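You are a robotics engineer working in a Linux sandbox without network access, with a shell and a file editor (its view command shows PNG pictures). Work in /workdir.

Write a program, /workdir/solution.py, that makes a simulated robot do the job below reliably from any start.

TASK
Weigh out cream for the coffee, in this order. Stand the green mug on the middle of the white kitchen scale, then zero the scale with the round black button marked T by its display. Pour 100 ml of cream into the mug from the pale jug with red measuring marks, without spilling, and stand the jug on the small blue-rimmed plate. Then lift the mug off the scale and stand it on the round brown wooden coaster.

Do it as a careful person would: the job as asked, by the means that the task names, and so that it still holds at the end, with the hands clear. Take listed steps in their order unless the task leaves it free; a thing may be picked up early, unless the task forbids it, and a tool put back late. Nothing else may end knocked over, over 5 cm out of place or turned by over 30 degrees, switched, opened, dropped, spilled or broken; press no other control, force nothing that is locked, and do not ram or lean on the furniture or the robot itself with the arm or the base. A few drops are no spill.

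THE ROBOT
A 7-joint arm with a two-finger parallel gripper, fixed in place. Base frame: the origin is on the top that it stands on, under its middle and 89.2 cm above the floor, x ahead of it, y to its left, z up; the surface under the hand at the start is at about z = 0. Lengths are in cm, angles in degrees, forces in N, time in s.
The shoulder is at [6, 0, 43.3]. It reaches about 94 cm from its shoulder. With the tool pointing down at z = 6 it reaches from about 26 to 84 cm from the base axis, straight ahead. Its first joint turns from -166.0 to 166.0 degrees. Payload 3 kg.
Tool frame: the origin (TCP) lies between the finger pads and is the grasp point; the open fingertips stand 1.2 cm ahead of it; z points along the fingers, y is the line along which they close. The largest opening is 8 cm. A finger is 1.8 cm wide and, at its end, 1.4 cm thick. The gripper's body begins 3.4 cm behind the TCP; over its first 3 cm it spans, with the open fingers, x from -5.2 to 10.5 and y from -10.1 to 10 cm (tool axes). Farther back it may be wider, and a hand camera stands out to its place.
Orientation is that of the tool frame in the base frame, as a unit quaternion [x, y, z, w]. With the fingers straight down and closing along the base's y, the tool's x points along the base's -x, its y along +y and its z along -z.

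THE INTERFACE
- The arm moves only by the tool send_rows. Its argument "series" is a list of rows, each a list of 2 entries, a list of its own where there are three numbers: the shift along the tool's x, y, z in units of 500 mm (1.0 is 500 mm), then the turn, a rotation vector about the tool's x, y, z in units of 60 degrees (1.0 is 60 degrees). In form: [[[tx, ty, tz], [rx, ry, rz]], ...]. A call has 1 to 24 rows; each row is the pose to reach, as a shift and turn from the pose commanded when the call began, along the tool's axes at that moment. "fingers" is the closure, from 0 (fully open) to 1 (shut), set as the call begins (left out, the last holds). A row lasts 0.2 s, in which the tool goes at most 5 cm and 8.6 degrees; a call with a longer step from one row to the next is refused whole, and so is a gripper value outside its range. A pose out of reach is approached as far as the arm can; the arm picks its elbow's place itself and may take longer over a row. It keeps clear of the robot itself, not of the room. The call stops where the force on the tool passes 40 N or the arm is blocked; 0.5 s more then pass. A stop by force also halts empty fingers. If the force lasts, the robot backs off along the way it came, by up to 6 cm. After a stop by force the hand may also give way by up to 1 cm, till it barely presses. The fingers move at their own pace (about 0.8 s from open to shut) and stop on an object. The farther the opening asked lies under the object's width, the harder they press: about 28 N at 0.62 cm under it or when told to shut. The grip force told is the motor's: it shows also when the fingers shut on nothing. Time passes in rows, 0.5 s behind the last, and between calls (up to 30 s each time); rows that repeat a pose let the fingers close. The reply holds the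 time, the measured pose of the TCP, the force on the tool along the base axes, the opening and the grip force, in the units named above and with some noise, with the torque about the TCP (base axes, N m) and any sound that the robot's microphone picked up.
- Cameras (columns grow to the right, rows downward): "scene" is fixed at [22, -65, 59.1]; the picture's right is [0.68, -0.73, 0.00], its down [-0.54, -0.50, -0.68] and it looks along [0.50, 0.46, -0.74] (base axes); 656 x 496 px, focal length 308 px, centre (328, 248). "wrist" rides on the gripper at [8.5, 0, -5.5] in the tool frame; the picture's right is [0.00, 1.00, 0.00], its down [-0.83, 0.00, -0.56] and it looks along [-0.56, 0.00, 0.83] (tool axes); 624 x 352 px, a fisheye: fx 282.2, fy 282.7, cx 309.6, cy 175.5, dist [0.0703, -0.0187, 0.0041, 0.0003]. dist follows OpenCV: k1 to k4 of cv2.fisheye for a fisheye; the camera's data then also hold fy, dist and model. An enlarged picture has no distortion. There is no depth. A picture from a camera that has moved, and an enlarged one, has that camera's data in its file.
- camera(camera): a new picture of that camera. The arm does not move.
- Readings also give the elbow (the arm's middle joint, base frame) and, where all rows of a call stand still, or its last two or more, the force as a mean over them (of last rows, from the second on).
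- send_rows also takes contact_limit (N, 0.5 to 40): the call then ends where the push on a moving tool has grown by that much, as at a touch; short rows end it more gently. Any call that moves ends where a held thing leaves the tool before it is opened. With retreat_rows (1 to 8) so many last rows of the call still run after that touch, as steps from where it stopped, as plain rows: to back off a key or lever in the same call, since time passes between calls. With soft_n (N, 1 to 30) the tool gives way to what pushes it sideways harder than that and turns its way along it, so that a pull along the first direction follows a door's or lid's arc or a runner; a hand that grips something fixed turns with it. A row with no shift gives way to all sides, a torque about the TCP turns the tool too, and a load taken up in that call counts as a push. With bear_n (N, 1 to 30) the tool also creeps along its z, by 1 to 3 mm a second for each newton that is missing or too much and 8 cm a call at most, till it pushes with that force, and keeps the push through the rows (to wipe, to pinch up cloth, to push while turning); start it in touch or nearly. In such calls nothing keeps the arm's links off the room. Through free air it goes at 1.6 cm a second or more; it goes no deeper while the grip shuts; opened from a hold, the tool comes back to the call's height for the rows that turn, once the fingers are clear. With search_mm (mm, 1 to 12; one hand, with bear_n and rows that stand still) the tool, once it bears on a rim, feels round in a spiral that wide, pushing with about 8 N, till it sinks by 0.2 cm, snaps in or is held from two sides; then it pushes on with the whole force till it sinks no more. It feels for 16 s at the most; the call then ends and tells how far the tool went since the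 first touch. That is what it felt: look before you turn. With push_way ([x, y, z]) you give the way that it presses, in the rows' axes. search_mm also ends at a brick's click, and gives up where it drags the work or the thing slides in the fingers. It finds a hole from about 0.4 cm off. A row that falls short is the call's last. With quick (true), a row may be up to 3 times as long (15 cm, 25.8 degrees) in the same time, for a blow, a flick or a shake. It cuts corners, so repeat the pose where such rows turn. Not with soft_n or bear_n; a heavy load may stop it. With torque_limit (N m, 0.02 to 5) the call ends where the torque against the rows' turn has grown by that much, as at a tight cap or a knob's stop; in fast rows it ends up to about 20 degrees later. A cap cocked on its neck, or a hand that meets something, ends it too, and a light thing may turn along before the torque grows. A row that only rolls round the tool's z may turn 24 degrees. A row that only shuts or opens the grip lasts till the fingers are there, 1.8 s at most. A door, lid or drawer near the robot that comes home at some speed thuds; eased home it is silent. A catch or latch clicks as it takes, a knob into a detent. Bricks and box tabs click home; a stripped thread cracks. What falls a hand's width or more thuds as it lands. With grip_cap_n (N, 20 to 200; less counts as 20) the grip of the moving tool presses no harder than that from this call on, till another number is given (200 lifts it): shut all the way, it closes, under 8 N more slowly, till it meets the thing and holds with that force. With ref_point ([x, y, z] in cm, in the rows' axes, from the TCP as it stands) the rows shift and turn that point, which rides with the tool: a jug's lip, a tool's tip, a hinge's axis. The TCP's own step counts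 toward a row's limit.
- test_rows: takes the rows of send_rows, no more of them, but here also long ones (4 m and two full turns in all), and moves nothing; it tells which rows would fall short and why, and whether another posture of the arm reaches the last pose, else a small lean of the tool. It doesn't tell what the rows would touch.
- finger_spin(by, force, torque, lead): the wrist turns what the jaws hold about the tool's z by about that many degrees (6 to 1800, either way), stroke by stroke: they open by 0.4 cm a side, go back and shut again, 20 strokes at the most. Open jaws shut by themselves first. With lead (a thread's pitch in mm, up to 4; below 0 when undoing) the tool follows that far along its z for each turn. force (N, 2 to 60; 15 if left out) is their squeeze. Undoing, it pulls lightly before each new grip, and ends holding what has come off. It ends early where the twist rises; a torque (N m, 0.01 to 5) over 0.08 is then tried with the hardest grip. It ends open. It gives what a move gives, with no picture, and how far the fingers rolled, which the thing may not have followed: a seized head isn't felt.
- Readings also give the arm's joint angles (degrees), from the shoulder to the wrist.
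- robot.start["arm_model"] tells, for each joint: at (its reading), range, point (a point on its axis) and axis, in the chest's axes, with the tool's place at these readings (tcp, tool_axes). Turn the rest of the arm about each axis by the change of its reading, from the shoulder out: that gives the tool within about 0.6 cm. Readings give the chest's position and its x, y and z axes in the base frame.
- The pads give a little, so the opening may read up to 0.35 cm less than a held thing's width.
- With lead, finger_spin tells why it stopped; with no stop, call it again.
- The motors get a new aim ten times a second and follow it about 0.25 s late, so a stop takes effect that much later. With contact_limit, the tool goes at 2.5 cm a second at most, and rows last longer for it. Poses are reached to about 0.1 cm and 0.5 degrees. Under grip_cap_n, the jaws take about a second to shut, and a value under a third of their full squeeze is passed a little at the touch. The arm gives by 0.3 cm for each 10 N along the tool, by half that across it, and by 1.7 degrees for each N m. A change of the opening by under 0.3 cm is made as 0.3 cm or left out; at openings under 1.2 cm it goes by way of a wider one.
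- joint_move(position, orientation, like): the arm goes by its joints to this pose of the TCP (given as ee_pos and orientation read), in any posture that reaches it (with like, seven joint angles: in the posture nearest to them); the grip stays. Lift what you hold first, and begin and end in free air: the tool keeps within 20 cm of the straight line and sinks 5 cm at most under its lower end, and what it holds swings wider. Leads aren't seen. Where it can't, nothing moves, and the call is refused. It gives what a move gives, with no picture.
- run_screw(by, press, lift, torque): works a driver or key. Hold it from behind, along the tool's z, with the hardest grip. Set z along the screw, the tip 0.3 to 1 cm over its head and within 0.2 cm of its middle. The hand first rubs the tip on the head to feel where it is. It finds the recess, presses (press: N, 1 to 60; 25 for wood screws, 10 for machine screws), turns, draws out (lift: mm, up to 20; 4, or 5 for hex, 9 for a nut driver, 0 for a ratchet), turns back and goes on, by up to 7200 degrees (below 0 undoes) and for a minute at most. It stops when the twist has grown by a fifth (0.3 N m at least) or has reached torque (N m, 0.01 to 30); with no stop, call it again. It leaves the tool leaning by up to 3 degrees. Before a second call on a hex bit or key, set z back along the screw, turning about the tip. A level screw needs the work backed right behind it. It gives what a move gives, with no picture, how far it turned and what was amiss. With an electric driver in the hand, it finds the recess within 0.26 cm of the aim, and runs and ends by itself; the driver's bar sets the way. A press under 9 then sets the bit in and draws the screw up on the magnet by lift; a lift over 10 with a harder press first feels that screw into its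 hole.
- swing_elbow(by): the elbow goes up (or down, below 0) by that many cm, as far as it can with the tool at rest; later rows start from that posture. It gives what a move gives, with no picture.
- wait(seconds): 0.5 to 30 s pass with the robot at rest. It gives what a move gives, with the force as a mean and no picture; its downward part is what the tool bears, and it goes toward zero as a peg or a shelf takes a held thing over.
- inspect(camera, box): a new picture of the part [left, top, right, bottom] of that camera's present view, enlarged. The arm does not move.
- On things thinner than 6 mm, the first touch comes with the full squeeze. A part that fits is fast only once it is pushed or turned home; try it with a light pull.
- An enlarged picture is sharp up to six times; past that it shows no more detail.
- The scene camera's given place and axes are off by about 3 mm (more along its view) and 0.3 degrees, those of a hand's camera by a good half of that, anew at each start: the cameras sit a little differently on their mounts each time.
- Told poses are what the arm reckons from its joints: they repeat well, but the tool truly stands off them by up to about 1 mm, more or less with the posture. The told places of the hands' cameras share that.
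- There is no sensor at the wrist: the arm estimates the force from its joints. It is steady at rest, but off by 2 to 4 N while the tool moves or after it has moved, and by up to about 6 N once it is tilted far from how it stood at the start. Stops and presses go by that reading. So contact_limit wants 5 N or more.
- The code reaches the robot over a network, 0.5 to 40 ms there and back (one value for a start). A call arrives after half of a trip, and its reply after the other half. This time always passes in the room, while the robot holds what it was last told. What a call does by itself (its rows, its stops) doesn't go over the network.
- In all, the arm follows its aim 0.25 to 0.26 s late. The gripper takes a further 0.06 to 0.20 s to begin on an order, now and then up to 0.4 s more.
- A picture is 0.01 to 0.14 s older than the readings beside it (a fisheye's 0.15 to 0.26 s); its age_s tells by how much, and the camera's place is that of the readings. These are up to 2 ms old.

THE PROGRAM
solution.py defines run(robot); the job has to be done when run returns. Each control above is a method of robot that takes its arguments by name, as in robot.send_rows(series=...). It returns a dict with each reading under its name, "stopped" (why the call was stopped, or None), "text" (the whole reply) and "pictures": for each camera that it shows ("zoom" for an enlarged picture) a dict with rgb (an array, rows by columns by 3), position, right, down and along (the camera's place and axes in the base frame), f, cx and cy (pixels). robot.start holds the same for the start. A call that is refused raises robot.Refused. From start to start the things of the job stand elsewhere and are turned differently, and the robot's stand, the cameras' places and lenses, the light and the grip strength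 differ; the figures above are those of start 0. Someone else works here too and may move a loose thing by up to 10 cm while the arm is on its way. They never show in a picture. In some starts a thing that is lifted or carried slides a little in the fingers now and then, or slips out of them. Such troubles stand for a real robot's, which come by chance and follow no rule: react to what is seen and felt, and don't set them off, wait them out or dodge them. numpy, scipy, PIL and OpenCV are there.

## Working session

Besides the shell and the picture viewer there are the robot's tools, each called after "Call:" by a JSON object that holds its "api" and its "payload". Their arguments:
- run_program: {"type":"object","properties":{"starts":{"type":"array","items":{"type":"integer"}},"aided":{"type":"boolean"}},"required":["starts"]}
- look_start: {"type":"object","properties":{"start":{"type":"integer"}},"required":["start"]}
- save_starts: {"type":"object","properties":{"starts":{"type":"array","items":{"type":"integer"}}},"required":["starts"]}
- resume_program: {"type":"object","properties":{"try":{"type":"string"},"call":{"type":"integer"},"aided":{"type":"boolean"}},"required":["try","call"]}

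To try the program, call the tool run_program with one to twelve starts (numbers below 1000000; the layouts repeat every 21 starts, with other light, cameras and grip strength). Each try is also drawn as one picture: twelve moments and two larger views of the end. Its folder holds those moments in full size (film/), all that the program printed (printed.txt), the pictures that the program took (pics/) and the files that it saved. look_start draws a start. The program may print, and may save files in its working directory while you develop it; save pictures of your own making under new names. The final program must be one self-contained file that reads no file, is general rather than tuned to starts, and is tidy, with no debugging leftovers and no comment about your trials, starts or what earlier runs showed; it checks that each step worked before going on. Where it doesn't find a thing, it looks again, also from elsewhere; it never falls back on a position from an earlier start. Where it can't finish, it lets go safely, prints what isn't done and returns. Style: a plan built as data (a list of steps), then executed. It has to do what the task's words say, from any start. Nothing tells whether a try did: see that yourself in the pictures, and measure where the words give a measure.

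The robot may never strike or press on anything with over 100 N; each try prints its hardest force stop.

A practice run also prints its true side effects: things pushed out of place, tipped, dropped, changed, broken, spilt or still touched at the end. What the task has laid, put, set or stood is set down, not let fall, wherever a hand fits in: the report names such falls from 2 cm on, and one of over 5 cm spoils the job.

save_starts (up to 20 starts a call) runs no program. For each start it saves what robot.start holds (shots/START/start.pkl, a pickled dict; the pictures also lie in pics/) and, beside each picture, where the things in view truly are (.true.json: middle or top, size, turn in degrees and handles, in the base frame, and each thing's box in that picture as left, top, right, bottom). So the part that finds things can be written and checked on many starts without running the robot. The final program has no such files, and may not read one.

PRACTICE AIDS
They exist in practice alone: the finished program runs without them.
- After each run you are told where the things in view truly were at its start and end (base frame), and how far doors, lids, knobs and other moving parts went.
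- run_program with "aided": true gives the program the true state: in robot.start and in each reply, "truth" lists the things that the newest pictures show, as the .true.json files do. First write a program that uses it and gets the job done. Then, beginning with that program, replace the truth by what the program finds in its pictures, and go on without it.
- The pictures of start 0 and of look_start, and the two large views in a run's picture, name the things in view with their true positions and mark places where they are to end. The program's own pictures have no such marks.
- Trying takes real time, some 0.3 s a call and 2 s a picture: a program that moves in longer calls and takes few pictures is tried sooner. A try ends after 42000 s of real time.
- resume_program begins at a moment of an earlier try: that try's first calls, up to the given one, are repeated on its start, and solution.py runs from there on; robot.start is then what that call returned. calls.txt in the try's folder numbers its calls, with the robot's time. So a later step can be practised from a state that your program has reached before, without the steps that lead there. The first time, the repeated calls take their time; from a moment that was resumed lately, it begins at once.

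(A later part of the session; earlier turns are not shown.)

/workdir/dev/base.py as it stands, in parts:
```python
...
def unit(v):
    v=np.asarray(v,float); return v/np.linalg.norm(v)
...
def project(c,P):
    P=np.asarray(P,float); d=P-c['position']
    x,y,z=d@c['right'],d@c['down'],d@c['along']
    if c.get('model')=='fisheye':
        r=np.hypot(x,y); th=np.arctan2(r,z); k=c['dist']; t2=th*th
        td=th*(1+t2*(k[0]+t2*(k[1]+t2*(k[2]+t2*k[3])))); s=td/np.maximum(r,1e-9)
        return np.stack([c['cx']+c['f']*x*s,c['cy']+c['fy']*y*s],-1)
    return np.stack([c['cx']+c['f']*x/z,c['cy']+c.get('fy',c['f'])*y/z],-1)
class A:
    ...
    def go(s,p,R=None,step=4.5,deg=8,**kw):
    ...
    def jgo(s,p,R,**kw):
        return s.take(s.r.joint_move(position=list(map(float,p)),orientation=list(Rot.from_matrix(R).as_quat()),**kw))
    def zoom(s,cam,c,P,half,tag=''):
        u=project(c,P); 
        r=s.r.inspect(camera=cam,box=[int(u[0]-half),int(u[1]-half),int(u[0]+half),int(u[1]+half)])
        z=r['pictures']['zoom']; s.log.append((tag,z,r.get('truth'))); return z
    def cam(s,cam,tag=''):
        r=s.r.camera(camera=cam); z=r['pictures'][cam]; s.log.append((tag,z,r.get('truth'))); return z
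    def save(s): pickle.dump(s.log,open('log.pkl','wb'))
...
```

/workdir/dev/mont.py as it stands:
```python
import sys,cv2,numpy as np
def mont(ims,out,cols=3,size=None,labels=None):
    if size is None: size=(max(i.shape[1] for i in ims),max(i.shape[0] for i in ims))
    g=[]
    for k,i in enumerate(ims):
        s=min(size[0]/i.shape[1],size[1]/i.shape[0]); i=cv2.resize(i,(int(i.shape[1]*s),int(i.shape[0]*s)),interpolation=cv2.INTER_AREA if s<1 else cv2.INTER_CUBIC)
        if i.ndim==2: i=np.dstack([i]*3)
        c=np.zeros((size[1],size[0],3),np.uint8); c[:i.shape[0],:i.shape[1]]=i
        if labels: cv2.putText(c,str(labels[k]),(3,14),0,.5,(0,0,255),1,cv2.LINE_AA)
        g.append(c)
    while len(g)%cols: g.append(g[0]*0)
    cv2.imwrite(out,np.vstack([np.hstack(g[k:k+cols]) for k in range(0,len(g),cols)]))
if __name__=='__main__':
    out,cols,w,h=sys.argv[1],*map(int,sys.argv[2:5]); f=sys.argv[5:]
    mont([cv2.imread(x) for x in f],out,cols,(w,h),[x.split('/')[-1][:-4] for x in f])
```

View /workdir/dev/m.png

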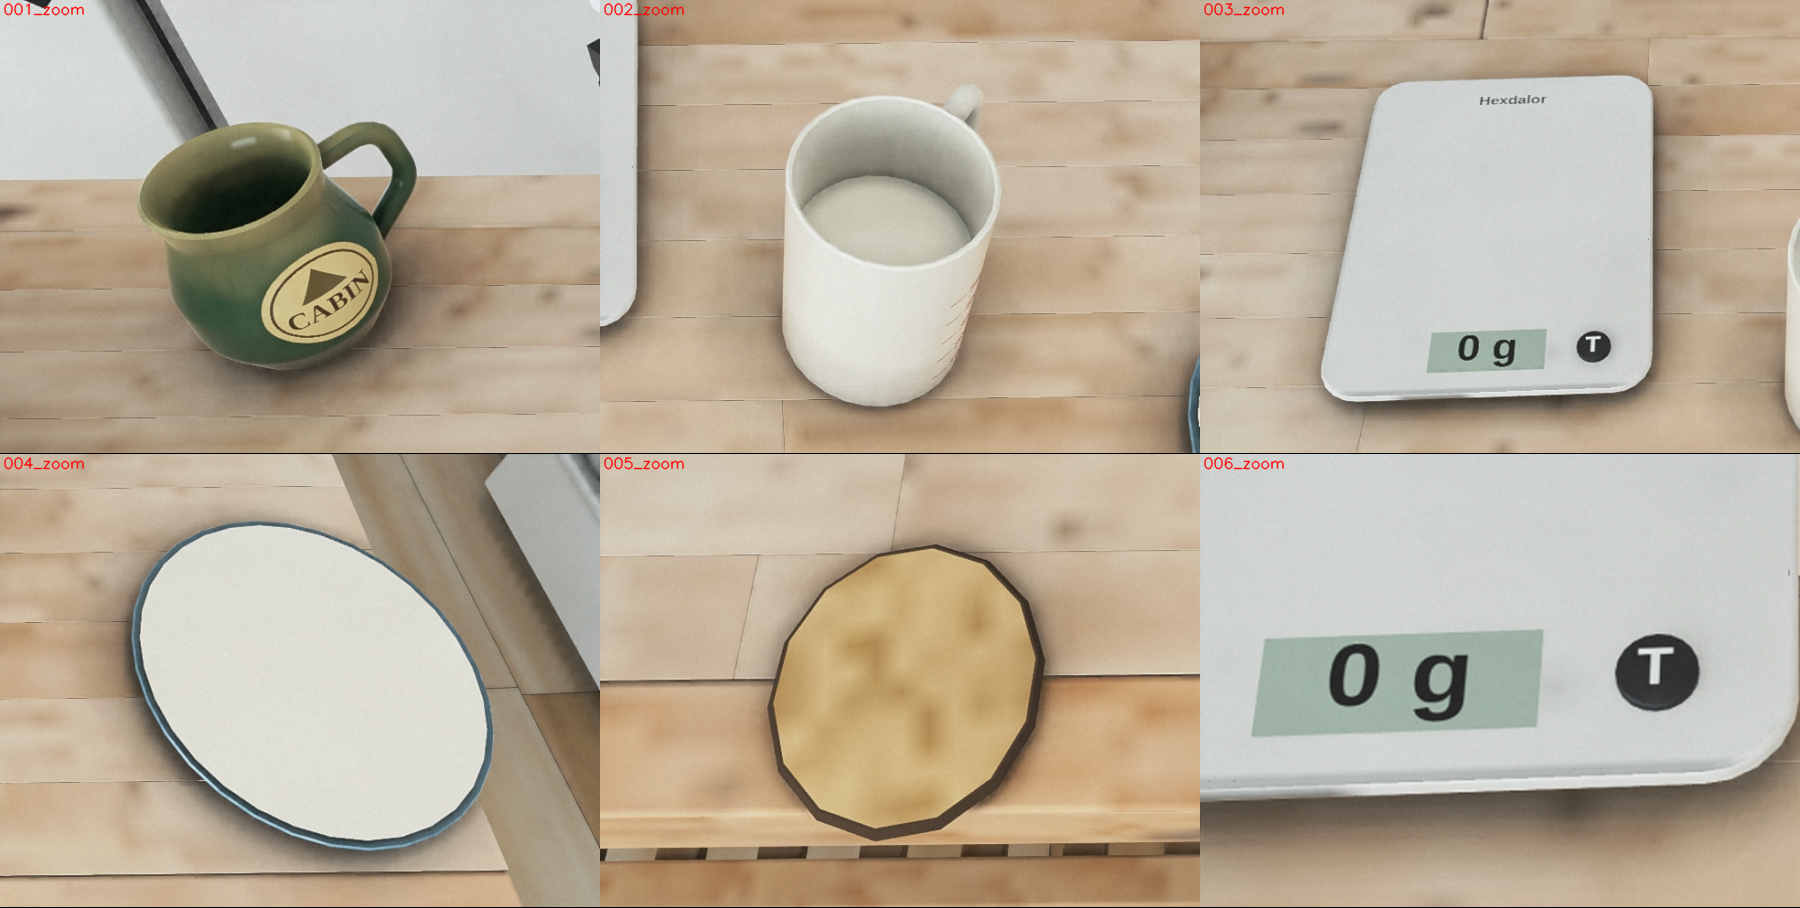

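View /workdir/dev/m2.png

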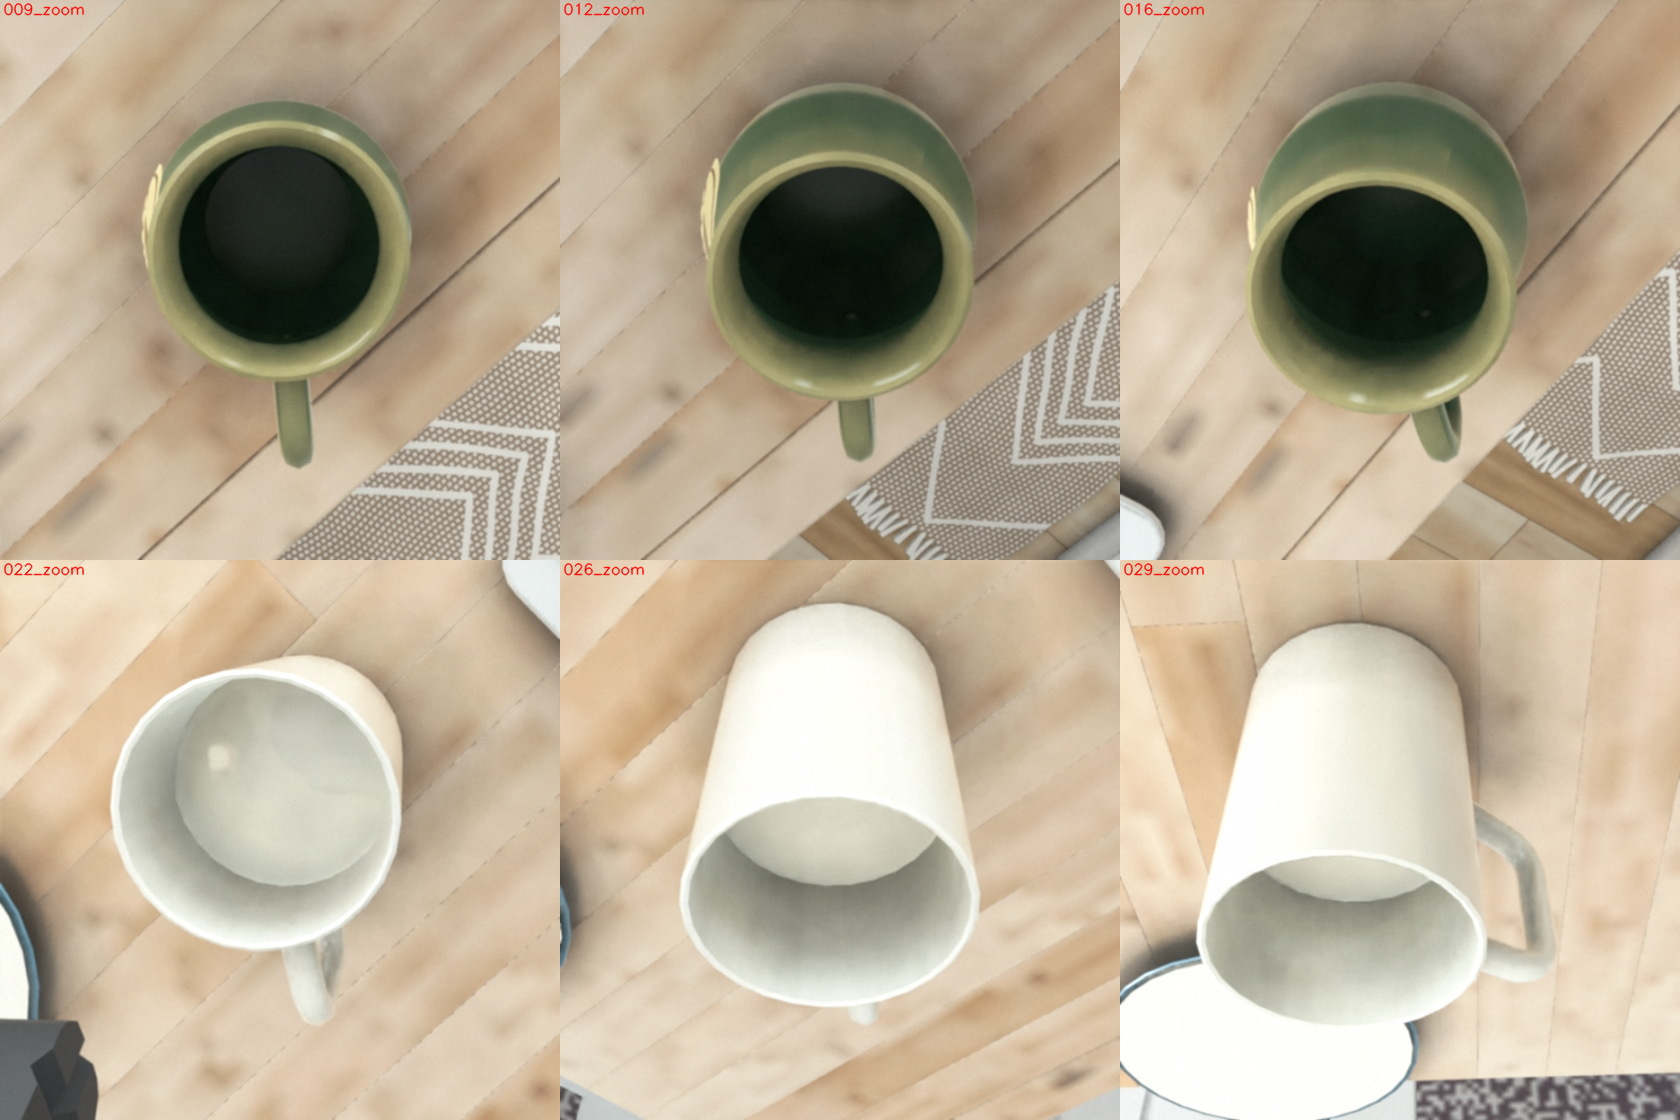

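```bash
cd /workdir; cat > dev/st.py <<'E'
import sys; sys.path.insert(0,'dev')
from base import *
from mont import mont
ims=[];L=[]
for s in [2,5,13,19,4,6,12,16]:
    c=pickle.load(open(f'shots/{s}/start.pkl','rb'))['pictures']['scene']
    xs=np.arange(-40,40,.16); X,Y=np.meshgrid(xs,-xs); P=np.stack([X,Y,X*0+10],-1)
    u=project(c,P).astype(np.float32); im=cv2.remap(c['rgb'],u[...,0]-.5,u[...,1]-.5,cv2.INTER_CUBIC)[...,::-1].copy()
    for g in range(-40,41,10):
        k=int((g+40)/.16); cv2.line(im,(k,0),(k,499),(0,255,255) if g==0 else (0,160,0),1); cv2.line(im,(0,k),(499,k),(0,255,255) if g==0 else (0,160,0),1)
    ims.append(im);L.append(s)
mont(ims,'dev/m.png',4,None,L)
E
python3 dev/st.py
```

```text
(no output)
```

View /workdir/dev/m.png

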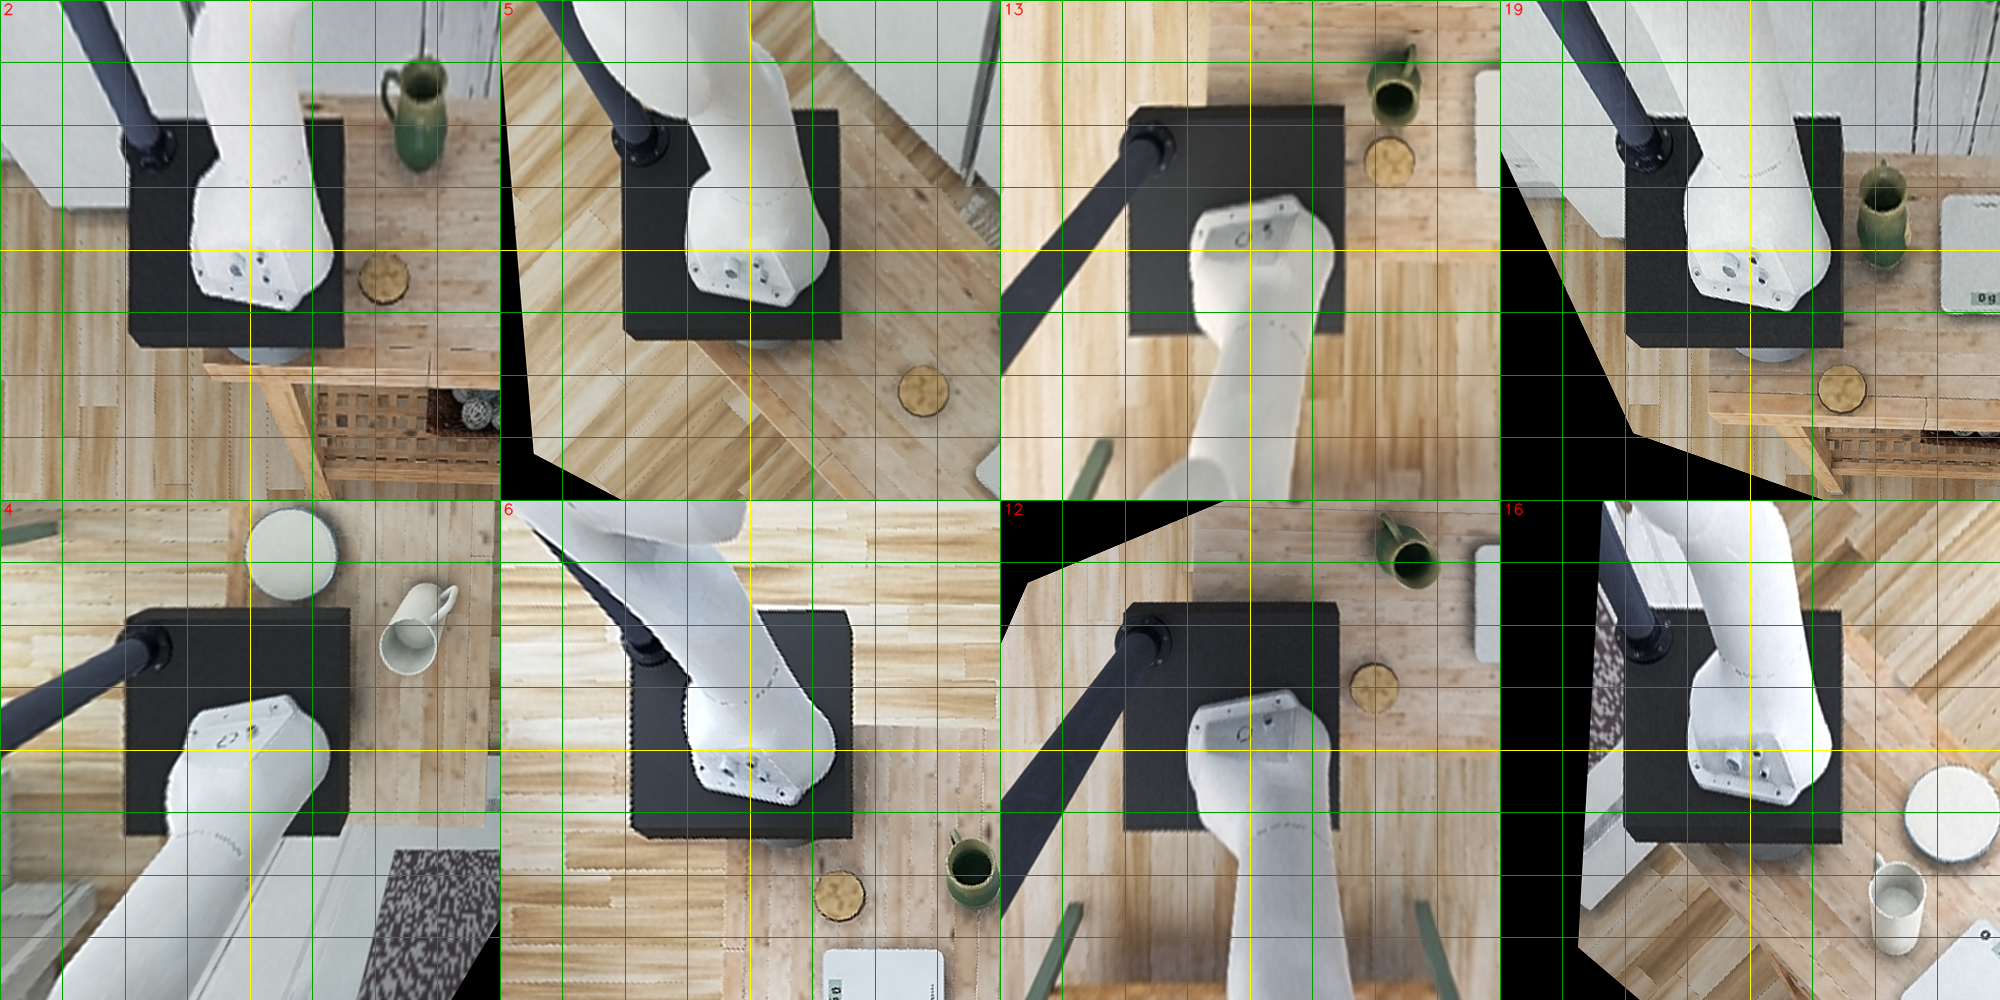

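```bash
cd /workdir; cat >> dev/base.py <<'E'
def skew(a): return np.array([[0,-a[2],a[1]],[a[2],0,-a[0]],[-a[1],a[0],0.]])
class Kin:
    def __init__(s,start):
        m=start['arm_model']; C=np.array(start['chest axes']).T; o=np.array(start['chest position'])
        s.q0=np.radians(m['at']); s.lo,s.hi=np.radians(m['range']).T
        s.pt=np.array(m['point'])@C.T+o; s.ax=np.array([unit(C@a) for a in m['axis']])
        s.tcp=C@m['tcp']+o; s.R0=Rot.from_matrix(C@np.array(m['tool_axes']).T).as_matrix()
        s.K=[skew(a) for a in s.ax]; s.K2=[k@k for k in s.K]
    def fk(s,q):
        q=np.atleast_2d(q); n=len(q); R=np.tile(np.eye(3),(n,1,1)); t=np.zeros((n,3)); P=np.empty((n,7,3)); Ax=np.empty((n,7,3))
        d=q-s.q0; sn,cs=np.sin(d),1-np.cos(d)
        for i in range(7):
            P[:,i]=R@s.pt[i]+t; Ax[:,i]=R@s.ax[i]
            R=R@(np.eye(3)+sn[:,i,None,None]*s.K[i]+cs[:,i,None,None]*s.K2[i]); t=P[:,i]-R@s.pt[i]
        return R@s.tcp+t,R@s.R0,P,Ax
    def jac(s,p,P,Ax,L=30.):
        return np.concatenate([np.cross(Ax,p[:,None]-P)/L,Ax],2).transpose(0,2,1)
    def ik(s,p,R,q,iters=60,pull=0.15):
        p=np.atleast_2d(p); R=np.reshape(R,(-1,3,3)); q=np.array(np.broadcast_to(q,(max(len(p),len(np.atleast_2d(q))),7)))
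        mid,half=(s.lo+s.hi)/2,(s.hi-s.lo)/2
        for it in range(iters):
            pc,Rc,P,Ax=s.fk(q); e=np.concatenate([(p-pc)/30,Rot.from_matrix(R@Rc.transpose(0,2,1)).as_rotvec()],1)
            J=s.jac(pc,P,Ax); Jp=J.transpose(0,2,1)@np.linalg.inv(J@J.transpose(0,2,1)+1e-3*np.eye(6))
            u=(q-mid)/half; g=-(u**7*2+u*np.array([.05,0,1,0,.2,0,0]))*(pull if it<iters-10 else 0)
            dq=(Jp@(e-(J@g[...,None])[...,0])[...,None])[...,0]+g
            dq*=np.minimum(1,.4/np.maximum(np.abs(dq).max(1),1e-9))[:,None]
            q=np.clip(q+dq,s.lo+.02,s.hi-.02)
        pc,Rc,P,Ax=s.fk(q)
        return q,np.linalg.norm(p-pc,axis=1)+30*Rot.from_matrix(R@Rc.transpose(0,2,1)).magnitude()
    def solve(s,p,R):
        az=np.arctan2(p[1],p[0]-6)
        seeds=np.array([[az,.3,0,2,j5,1.0,j7] for j7 in (-3,-.8,1.4) for j5 in (0,1.2,-1.2)])
        q,e=s.ik(np.tile(p,(9,1)),np.tile(R,(9,1,1)),seeds)
        u=(q-(s.lo+s.hi)/2)/((s.hi-s.lo)/2); k=np.argmin(e*5+(u**8).sum(1)+u[:,2]**2+.3*u[:,4]**2)
        return q[k],e[k]
def _jp(s,p,R):
    if not hasattr(s,'k'): s.k=Kin(s.r.start)
    q,e=s.k.solve(np.asarray(p,float),R); t=s.last['time_s']
    r=s.jgo(p,R,like=list(np.degrees(q)))
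    print('jp',np.round(p,1),'e %.2f'%e,np.degrees(q).round(0),r['joint angles'],'dt %.1f'%(r['time_s']-t),r['stopped'],'fkerr',(s.k.fk(np.radians(r['joint angles']))[0][0]-s.p).round(2))
    return r
A.jp=_jp
def things(r): return {t['name']:t for t in r['truth']}
def axis_of(t):
    off={'green mug':2.0,'pitcher of cream':2.4}[t['name']]; y=np.radians(t['yaw'])
    return np.array([t['centre'][0]-off*np.cos(y),t['centre'][1]-off*np.sin(y),0]),y
def look2(target,az,el,dist,flip):
    az,el=np.radians([az,el]); v=np.array([np.cos(az)*np.cos(el),np.sin(az)*np.cos(el),np.sin(el)])
    along=-v; right=unit(np.cross(along,[0,0,1.]))*(1 if flip else -1)
    C=np.column_stack([right,np.cross(along,right),along])
    T=np.column_stack([[0,1,0],[-.8261,0,-.5636],[-.5636,0,.8261]])
    R=Rot.from_matrix(C@T.T).as_matrix()
    return np.asarray(target)+v*dist-R@np.array([8.5,0,-5.5]),R
E
cat > dev/e2.py <<'E'
def run(robot):
    a=A(robot); T=things(robot.start)
    print(robot.test_rows(series=[[[0,0,.1],[0,0,0]],[[0,0,.3],[0,0,0]],[[-2,0,.3],[0,0,0]]]))
    for n in ['green mug','pitcher of cream']:
        c,y=axis_of(T[n]); c[2]=5.5
        views=[(np.degrees(y)+180+90*k,el,d) for k,el,d in ([(-1,20,30),(-1,50,25),(-1,85,25),(1,85,25),(1,50,28),(0,85,25)] if n=='green mug' else [(-1,15,32),(-1,45,28),(-1,85,26),(1,85,26),(1,40,30),(0,85,26)])]
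        for az,el,d in views:
            p,R=look2(c,az,el,d,False)
            try:
                r=a.jp(p+[0,0,10],R); a.go(p,R); robot.wait(seconds=.5)
                w=a.cam('wrist',n); z=a.zoom('wrist',w,c,95,n)
                a.go(p+[0,0,12],R)
            except robot.Refused as e: print('ref',e)
    a.save()
E
cat dev/base.py dev/e2.py > solution.py; python3 -c "
import sys; sys.path.insert(0,'dev')
from base import *
st=pickle.load(open('shots/0/start.pkl','rb')); k=Kin(st)
p,R,P,Ax=k.fk(np.radians([-25.0, -18.2, 28.2, 158.8, 9.4, 62.2, -6.0])); print(p,Rot.from_matrix(R).as_quat())
p,R,P,Ax=k.fk(np.radians([0,0,0,0,0,0,0])); print(p,R,P.round(2),Ax.round(3))
import json
for s in [0,5,16]:
  T={t['name']:t for t in json.load(open(f'shots/{s}/pics/000_scene.true.json'))['things']}
  for n in ['green mug','pitcher of cream']:
        c,y=axis_of(T[n]); c[2]=5.5
        for kk,el,d in [(-1,15,32),(1,15,32),(-1,45,28),(-1,85,26),(1,85,26),(1,40,30),(0,85,26)]:
            p,R=look2(c,np.degrees(y)+180+90*kk,el,d,False); q,e=k.solve(p,R); print(s,n,kk,el,p.round(1),np.degrees(q).round(),e.round(2))
"
```

```text
[[34.41925606  1.03946606 27.88628127]] [[ 2.34990387e-04  9.77676058e-01 -2.32377136e-03 -2.10104904e-01]]
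[[-2.78859533e+00 -2.21701270e-02  1.34013050e+02]] [[[ 9.99999833e-01 -5.71242132e-04  8.66721685e-05]
  [ 5.71244699e-04  9.99999836e-01 -2.95982322e-05]
  [-8.66552466e-05  2.96477383e-05  9.99999996e-01]]] [[[ 6.0100e+00 -1.0000e-02  4.3300e+01]
  [ 6.0100e+00 -1.0000e-02  4.3300e+01]
  [ 6.0100e+00 -1.0000e-02  7.4900e+01]
  [ 1.4260e+01 -0.0000e+00  7.4910e+01]
  [ 6.0200e+00 -0.0000e+00  1.1331e+02]
  [ 6.0200e+00 -0.0000e+00  1.1331e+02]
  [-2.7800e+00 -2.0000e-02  1.2401e+02]]] [[[ 0.     0.     1.   ]
  [-0.     1.     0.   ]
  [ 0.     0.     1.   ]
  [-0.001  1.     0.   ]
  [ 0.    -0.     1.   ]
  [-0.001  1.     0.   ]
  [ 0.    -0.     1.   ]]]
0 green mug -1 15 [30.7 21.5 15.2] [  26.   19.   25.  146.  -42.   58. -187.] 0.0
0 green mug 1 15 [ 34.3 -20.1  15.2] [ -55.   20.    9.  142.   27.   54. -163.] 0.0
0 green mug -1 45 [31.6 11.1 21.5] [-29. -34.  77. 172.  49.  34.  84.] 0.0
0 green mug -1 85 [32.7 -1.7 22.4] [-18. -15.   3. 171.  43.  43.  33.] 0.0
0 green mug 1 85 [32.3  3.2 22.4] [ 22. -16.  -5. 173. -49.  42. -35.] 0.01
0 green mug 1 40 [ 33.7 -12.5  21.8] [ -27.  -10.   -1.  167.   24.   34. -144.] 0.0
0 green mug 0 85 [35.   0.9 22.4] [  2.  -3.   0. 156.  -1.  56.  -1.] 0.0
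0 pitcher of cream -1 15 [ 47.7 -26.9  15.2] [ 36.  50. -47. 145.  36. -11.  48.] 0.0
0 pitcher of cream 1 15 [ 54.2 -68.1  15.2] [ -63.   79.   14.   30.    0.  106. -154.] 18.2
0 pitcher of cream -1 45 [ 49.3 -37.2  21.5] [-30.  21. -10. 129.  -9.  22.  50.] 0.0
0 pitcher of cream -1 85 [ 51.3 -49.9  22.4] [-53.  54.   2.  64.  12.  88.  26.] 0.0
0 pitcher of cream 1 85 [ 50.5 -45.1  22.4] [-40.  27.  -8. 120. -56.  16. -93.] 0.0
0 pitcher of cream 1 40 [ 53.  -60.6  21.8] [ -56.   73.    6.   30.    1.   91. -153.] 1.25
0 pitcher of cream 0 85 [ 53.4 -47.1  22.4] [-36.  47.  -4.  78. -19.  76. -40.] 0.0
5 green mug -1 15 [ 49.8 -29.5  15.2] [ -55.   39.   13.  108.   22.   65. -149.] 0.0
5 green mug 1 15 [49.  12.2 15.2] [103.  71. -66. 132.  41.  51.  93.] 0.0
5 green mug -1 45 [ 49.6 -19.1  21.5] [ -28.   12.    3.  138.   16.   35. -130.] 0.0
5 green mug -1 85 [49.4 -6.2 22.4] [ -1.   7.  -1. 146. -52.  38. -48.] 0.0
5 green mug 1 85 [ 49.4 -11.1  22.4] [-23.  11.   1. 138.  36.  49.  39.] 0.0
5 green mug 1 40 [49.2  4.6 21.8] [ 73.  14. -61. 148.  -7.  28. 108.] 0.0
5 green mug 0 85 [46.9 -8.7 22.4] [  5.   6.  -9. 148. 129.   4.  48.] 0.0
5 pitcher of cream -1 15 [ 69.9 -34.6  15.2] [ 19.  69. -51.  91.  11.  30.  80.] 0.0
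5 pitcher of cream 1 15 [ 66.9 -76.3  15.2] [ -61.   83.   17.   23.    2.  101. -140.] 31.49
5 pitcher of cream -1 45 [ 69.1 -45.   21.5] [-26.  54. -12.  70.   0.  51.  61.] 0.0
5 pitcher of cream -1 85 [ 68.2 -57.9  22.4] [-53.  78.  18.  23.   2.  97.  49.] 12.73
5 pitcher of cream 1 85 [ 68.6 -53.   22.4] [ -32.   59.   -8.   64.  -25.   45. -105.] 0.0
5 pitcher of cream 1 40 [ 67.5 -68.7  21.8] [ -54.   74.   10.   30.   -0.   84. -135.] 16.4
5 pitcher of cream 0 85 [ 70.9 -55.6  22.4] [-32.  74. -14.  30.  -1.  98. -36.] 14.74
16 green mug -1 15 [ 59.3 -31.   15.2] [ 33.  71. -61. 103.  26.  48.  92.] 0.0
16 green mug 1 15 [ 36.6 -66.   15.2] [ -81.   83.   27.   29.    4.   96. -129.] 1.73
16 green mug -1 45 [ 53.6 -39.8  21.5] [ -6.  34. -33. 112.  12.  38.  79.] 0.0
16 green mug -1 85 [ 46.6 -50.6  22.4] [-59.  39.   1.  93.  29.  65.  49.] 0.0
16 green mug 1 85 [ 49.3 -46.5  22.4] [-37.  31.  -6. 110. -40.  43. -68.] 0.0
16 green mug 1 40 [ 40.7 -59.7  21.8] [ -66.   44.    4.   85.   12.   60. -127.] 0.0
16 green mug 0 85 [ 50.  -49.8  22.4] [-46.  55.  -2.  62.  -5.  92. -13.] 0.0
16 pitcher of cream -1 15 [  4.9 -33.   15.2] [-100.   17.   -4.  148.   42.   52. -166.] 0.0
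16 pitcher of cream 1 15 [ 42.7 -15.4  15.2] [ -43.   29.   29.  131.  -41.   67. -187.] 0.0
16 pitcher of cream -1 45 [ 14.4 -28.6  21.5] [ -76.  -12.    2.  172.   28.   24. -125.] 0.0
16 pitcher of cream -1 85 [ 26.  -23.1  22.4] [-38.  -7.  -1. 163. -39.  45. -32.] 0.0
16 pitcher of cream 1 85 [ 21.6 -25.2  22.4] [-67. -13.  -0. 170.  54.  37.  40.] 0.0
16 pitcher of cream 1 40 [ 35.9 -18.5  21.8] [-108.  -61.   94.  153.   62.   60.   86.] 0.0
16 pitcher of cream 0 85 [ 22.8 -22.   22.4] [ -42.  -16.  -24.  172. -141.    9.  -42.] 0.0
```

```bash
cd /workdir; cat > dev/e2.py <<'E'
def run(robot):
    a=A(robot); T=things(robot.start)
    print(robot.test_rows(series=[[[0,0,.1],[0,0,0]],[[0,0,.3],[0,0,0]],[[-2,0,.3],[0,0,0]]]))
    for n in ['green mug','pitcher of cream']:
        c,y=axis_of(T[n]); c[2]=5.5
        views=[(np.degrees(y)+180+90*k,el,d) for k,el,d in ([(-1,12,30),(-1,45,28),(0,85,25),(1,40,30),(1,12,32)] if n=='green mug' else [(-1,10,32),(-1,45,28),(-1,85,28),(0,85,28),(-1.9,70,28)])]
        for az,el,d in views:
            p,R=look2(c,az,el,d,False)
            try:
                r=a.jp(p+[0,0,14],R); a.go(p,R); robot.wait(seconds=.5)
                w=a.cam('wrist',n); z=a.zoom('wrist',w,c,95,n)
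                a.go(p+[0,0,14],R)
            except robot.Refused as e: print('ref',e)
    a.save()
E
cat dev/base.py dev/e2.py > solution.py
```

```text
(no output)
```

Call:
{"api": "run_program", "payload": {"starts": [0], "aided": true}}

```text
start 0: the program ran to its end; ended at 66 s after 56 calls; force stops 0; side effects: none; picture: runs/004_start0/film.png
truly, at the start (base frame, cm): green mug middle [34.5, 0.9, 4.9], turned 5.0 degrees; kitchen scale pan top [46.2, -24.8, 1.8], turned -45.0 degrees; kitchen scale tare button middle [42.7, -36.0, 1.9], slid to -0.0 (shut 0.0, open 0.2); pitcher of cream middle [53.3, -47.1, 6.0], turned 9.0 degrees; used side plate middle [60.9, -68.4, 1.0], turned -137.0 degrees; birch coaster middle [25.2, -44.5, 0.4], turned 52.0 degrees; kitchen scale middle [44.9, -26.1, 0.9], turned -45.0 degrees
truly, at the end (base frame, cm): green mug middle [34.5, 0.9, 4.9], turned 5.0 degrees; kitchen scale pan top [46.2, -24.8, 1.8], turned -45.0 degrees; kitchen scale tare button middle [42.7, -36.0, 1.9], slid to -0.0 (shut 0.0, open 0.2); pitcher of cream middle [53.3, -47.1, 6.0], turned 9.0 degrees; used side plate middle [60.9, -68.4, 1.0], turned -137.0 degrees; birch coaster middle [25.2, -44.5, 0.4], turned 52.0 degrees; kitchen scale middle [44.9, -26.1, 0.9], turned -45.0 degrees
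truly, parts that move: kitchen scale tare button slides from 0 (shut) to 2 (open) mm: -0 at the start, -0 to -0 on the way, -0 at the end
degrees; no clear posture reaches the last pose from here)', 'truth': [{'name': 'green mug', 'centre': [34.5, 0.9, 4.9], 'size': [13.1, 9.1, 9.9], 'yaw': 5.0, 'tilt': 0, 'foot_top_z': [0.0, 9.9], 'handles': [[40.2, 1.4, 6.0]]}, {'name': 'kitchen scale pan', 'top': [46.2, -24.8, 1.8], 'size': [14.6, 14.0], 'yaw': -45.0}, {'name': 'kitchen scale tare button', 'centre': [42.7, -36.0, 1.9], 'handles': [[42.7, -36.0, 2.1]], 'moves': 'slides', 'axis': [0.0, 0.0, -1.0], 'now': -0.0, 'shut_open': [0.0, 0.2]}, {'name': 'pitcher of cream', 'centre': [53.3, -47.1, 6.0], 'size': [13.2, 8.4, 12.0], 'yaw': 9.0, 'tilt': 0, 'foot_top_z': [0.0, 12.0], 'handles': [[59.0, -46.1, 6.0]]}, {'name': 'used side plate', 'centre': [60.9, -68.4, 1.0], 'size': [17.6, 17.6, 2.0], 'yaw': -137.0, 'tilt': 0, 'foot_top_z': [0.0, 2.0]}, {'name': 'birch coaster', 'centre': [25.2, -44.5, 0.4], 'size': [9.2, 9.2, 0.8], 'yaw': 52.0, 'tilt': 0, 'foot_top_z': [0.0, 0.8]}, {'name': 'kitchen scale', 'centre': [44.9, -26.1, 0.9], 'size': [17.0, 22.0, 1.8], 'yaw': -45.0, 'tilt': 0, 'foot_top_z': [0.0, 1.8]}], 'pictures': {}}
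jp [30.8 20.1 27.6] e 0.00 [  57.   -3.   -3.  149.  -29.   72. -203.] [44.6, -3.0, 9.2, 148.8, -28.2, 72.1, -203.3] dt 4.4 None fkerr [-0.02  0.03  0.01]
ref it found no way there; nothing moved
jp [35.   0.9 35.4] e 0.00 [  3. -21.  -0. 150.  -1.  80.  -2.] [1.5, -20.7, 1.0, 150.1, -0.6, 79.8, -2.4] dt 5.5 None fkerr [ 0.01  0.01 -0.01]
jp [ 33.7 -12.5  35.8] e 0.00 [ -29.  -34.   -2.  161.   13.   62. -133.] [-30.9, -33.5, -0.1, 161.1, 14.3, 62.5, -133.7] dt 3.8 None fkerr [0.06 0.02 0.  ]
jp [ 34.4 -20.5  28. ] e 0.00 [ -48.    2.   -0.  141.   25.   76. -158.] [-45.1, 2.3, -3.4, 141.0, 25.3, 75.8, -158.6] dt 1.8 None fkerr [ 0.04 -0.03  0.03]
jp [ 47.5 -26.1  27.3] e 0.00 [ 34.  35. -45. 127. 127. -26. -54.] [31.8, 33.2, -42.2, 127.9, 121.9, -26.8, -49.5] dt 3.4 None fkerr [0.09 0.08 0.  ]
jp [ 49.3 -37.2  35.5] e 0.00 [-38.   6.  -2. 126. -11.  41.  49.] [-35.8, 5.6, -3.6, 125.9, -10.3, 40.9, 49.0] dt 3.8 None fkerr [ 0.    0.02 -0.01]
jp [ 51.3 -49.7  38.4] e 0.00 [-53.  47.   2.  53.  13. 106.  30.] [-53.4, 47.0, 1.9, 53.0, 13.0, 105.5, 29.6] dt 2.7 None fkerr [ 0.03 -0.03  0.05]
jp [ 53.2 -47.1  38.4] e 0.00 [-36.  37.  -3.  70. -20.  92. -45.] [-36.0, 37.5, -3.4, 70.2, -19.5, 92.7, -45.8] dt 2.5 None fkerr [0.05 0.05 0.06]
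jp [ 53.5 -46.6  38.4] e 0.00 [-22.  22. -29. 100.  28.  58.  99.] [-23.4, 21.8, -27.1, 100.3, 27.6, 57.0, 99.0] dt 4.2 None fkerr [0.05 0.02 0.05]
```

```bash
cd /workdir; head -c 700 runs/004_start0/printed.txt; cat > dev/meas.py <<'E'
import sys; sys.path.insert(0,'dev')
from base import *
from mont import mont
L=pickle.load(open('runs/004_start0/log.pkl','rb'))
ims=[]
for tag,c,tr in L:
    if c.get('model'): continue
    ims.append(c['rgb'][...,::-1].copy())
mont(ims,'dev/m.png',5,(400,400))
# rectify onto the handle's plane
out=[]
T=things({'truth':L[0][2]+L[-1][2]+L[10][2]})
for tag,c,tr in L:
    if c.get('model'): continue
    o,y=axis_of(T[tag]); h=np.array([np.cos(y),np.sin(y),0])
    if abs(c['along']@np.cross(h,[0,0,1]))<.9: continue
    xs=np.arange(-6,11,1/50); zs=np.arange(14,-1,-1/50); X,Z=np.meshgrid(xs,zs); P=o+X[...,None]*h+Z[...,None]*[0,0,1]
    u=project(c,P).astype(np.float32); im=cv2.remap(c['rgb'],u[...,0]-.5,u[...,1]-.5,cv2.INTER_CUBIC)[...,::-1].copy()
    for g in range(-6,11): cv2.line(im,((g+6)*50,0),((g+6)*50,999),(0,0,255) if g%5==0 else (255,160,0),1)
    for g in range(0,14): cv2.line(im,(0,(14-g)*50),(999,(14-g)*50),(0,0,255) if g%5==0 else (255,160,0),1)
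    out.append(im); print(tag,c['position'])
mont(out,'dev/m2.png',2)
E
python3 dev/meas.py
```

```text
{'stopped': None, 'text': 'would fall short: row 3 (row 3: the arm is stretched; short by 55.7 cm and 0.0 degrees; no clear posture reaches the last pose from here)', 'would fall short': 'row 3 (row 3: the arm is stretched; short by 55.7 cm and 0.0 degrees; no clear posture reaches the last pose from here)', 'truth': [{'name': 'green mug', 'centre': [34.5, 0.9, 4.9], 'size': [13.1, 9.1, 9.9], 'yaw': 5.0, 'tilt': 0, 'foot_top_z': [0.0, 9.9], 'handles': [[40.2, 1.4, 6.0]]}, {'name': 'kitchen scale pan', 'top': [46.2, -24.8, 1.8], 'size': [14.6, 14.0], 'yaw': -45.0}, {'name': 'kitchen scale tare button', 'centre': [42.7, -36.0, 1.9], 'handles': [[42.7, -36.0, 2.1]], 'moves': 'slides', 'axis': [green mug [29.95 29.96 11.73]
green mug [ 35.24 -30.54  12.12]
pitcher of cream [ 46.01 -16.41  11.07]
```

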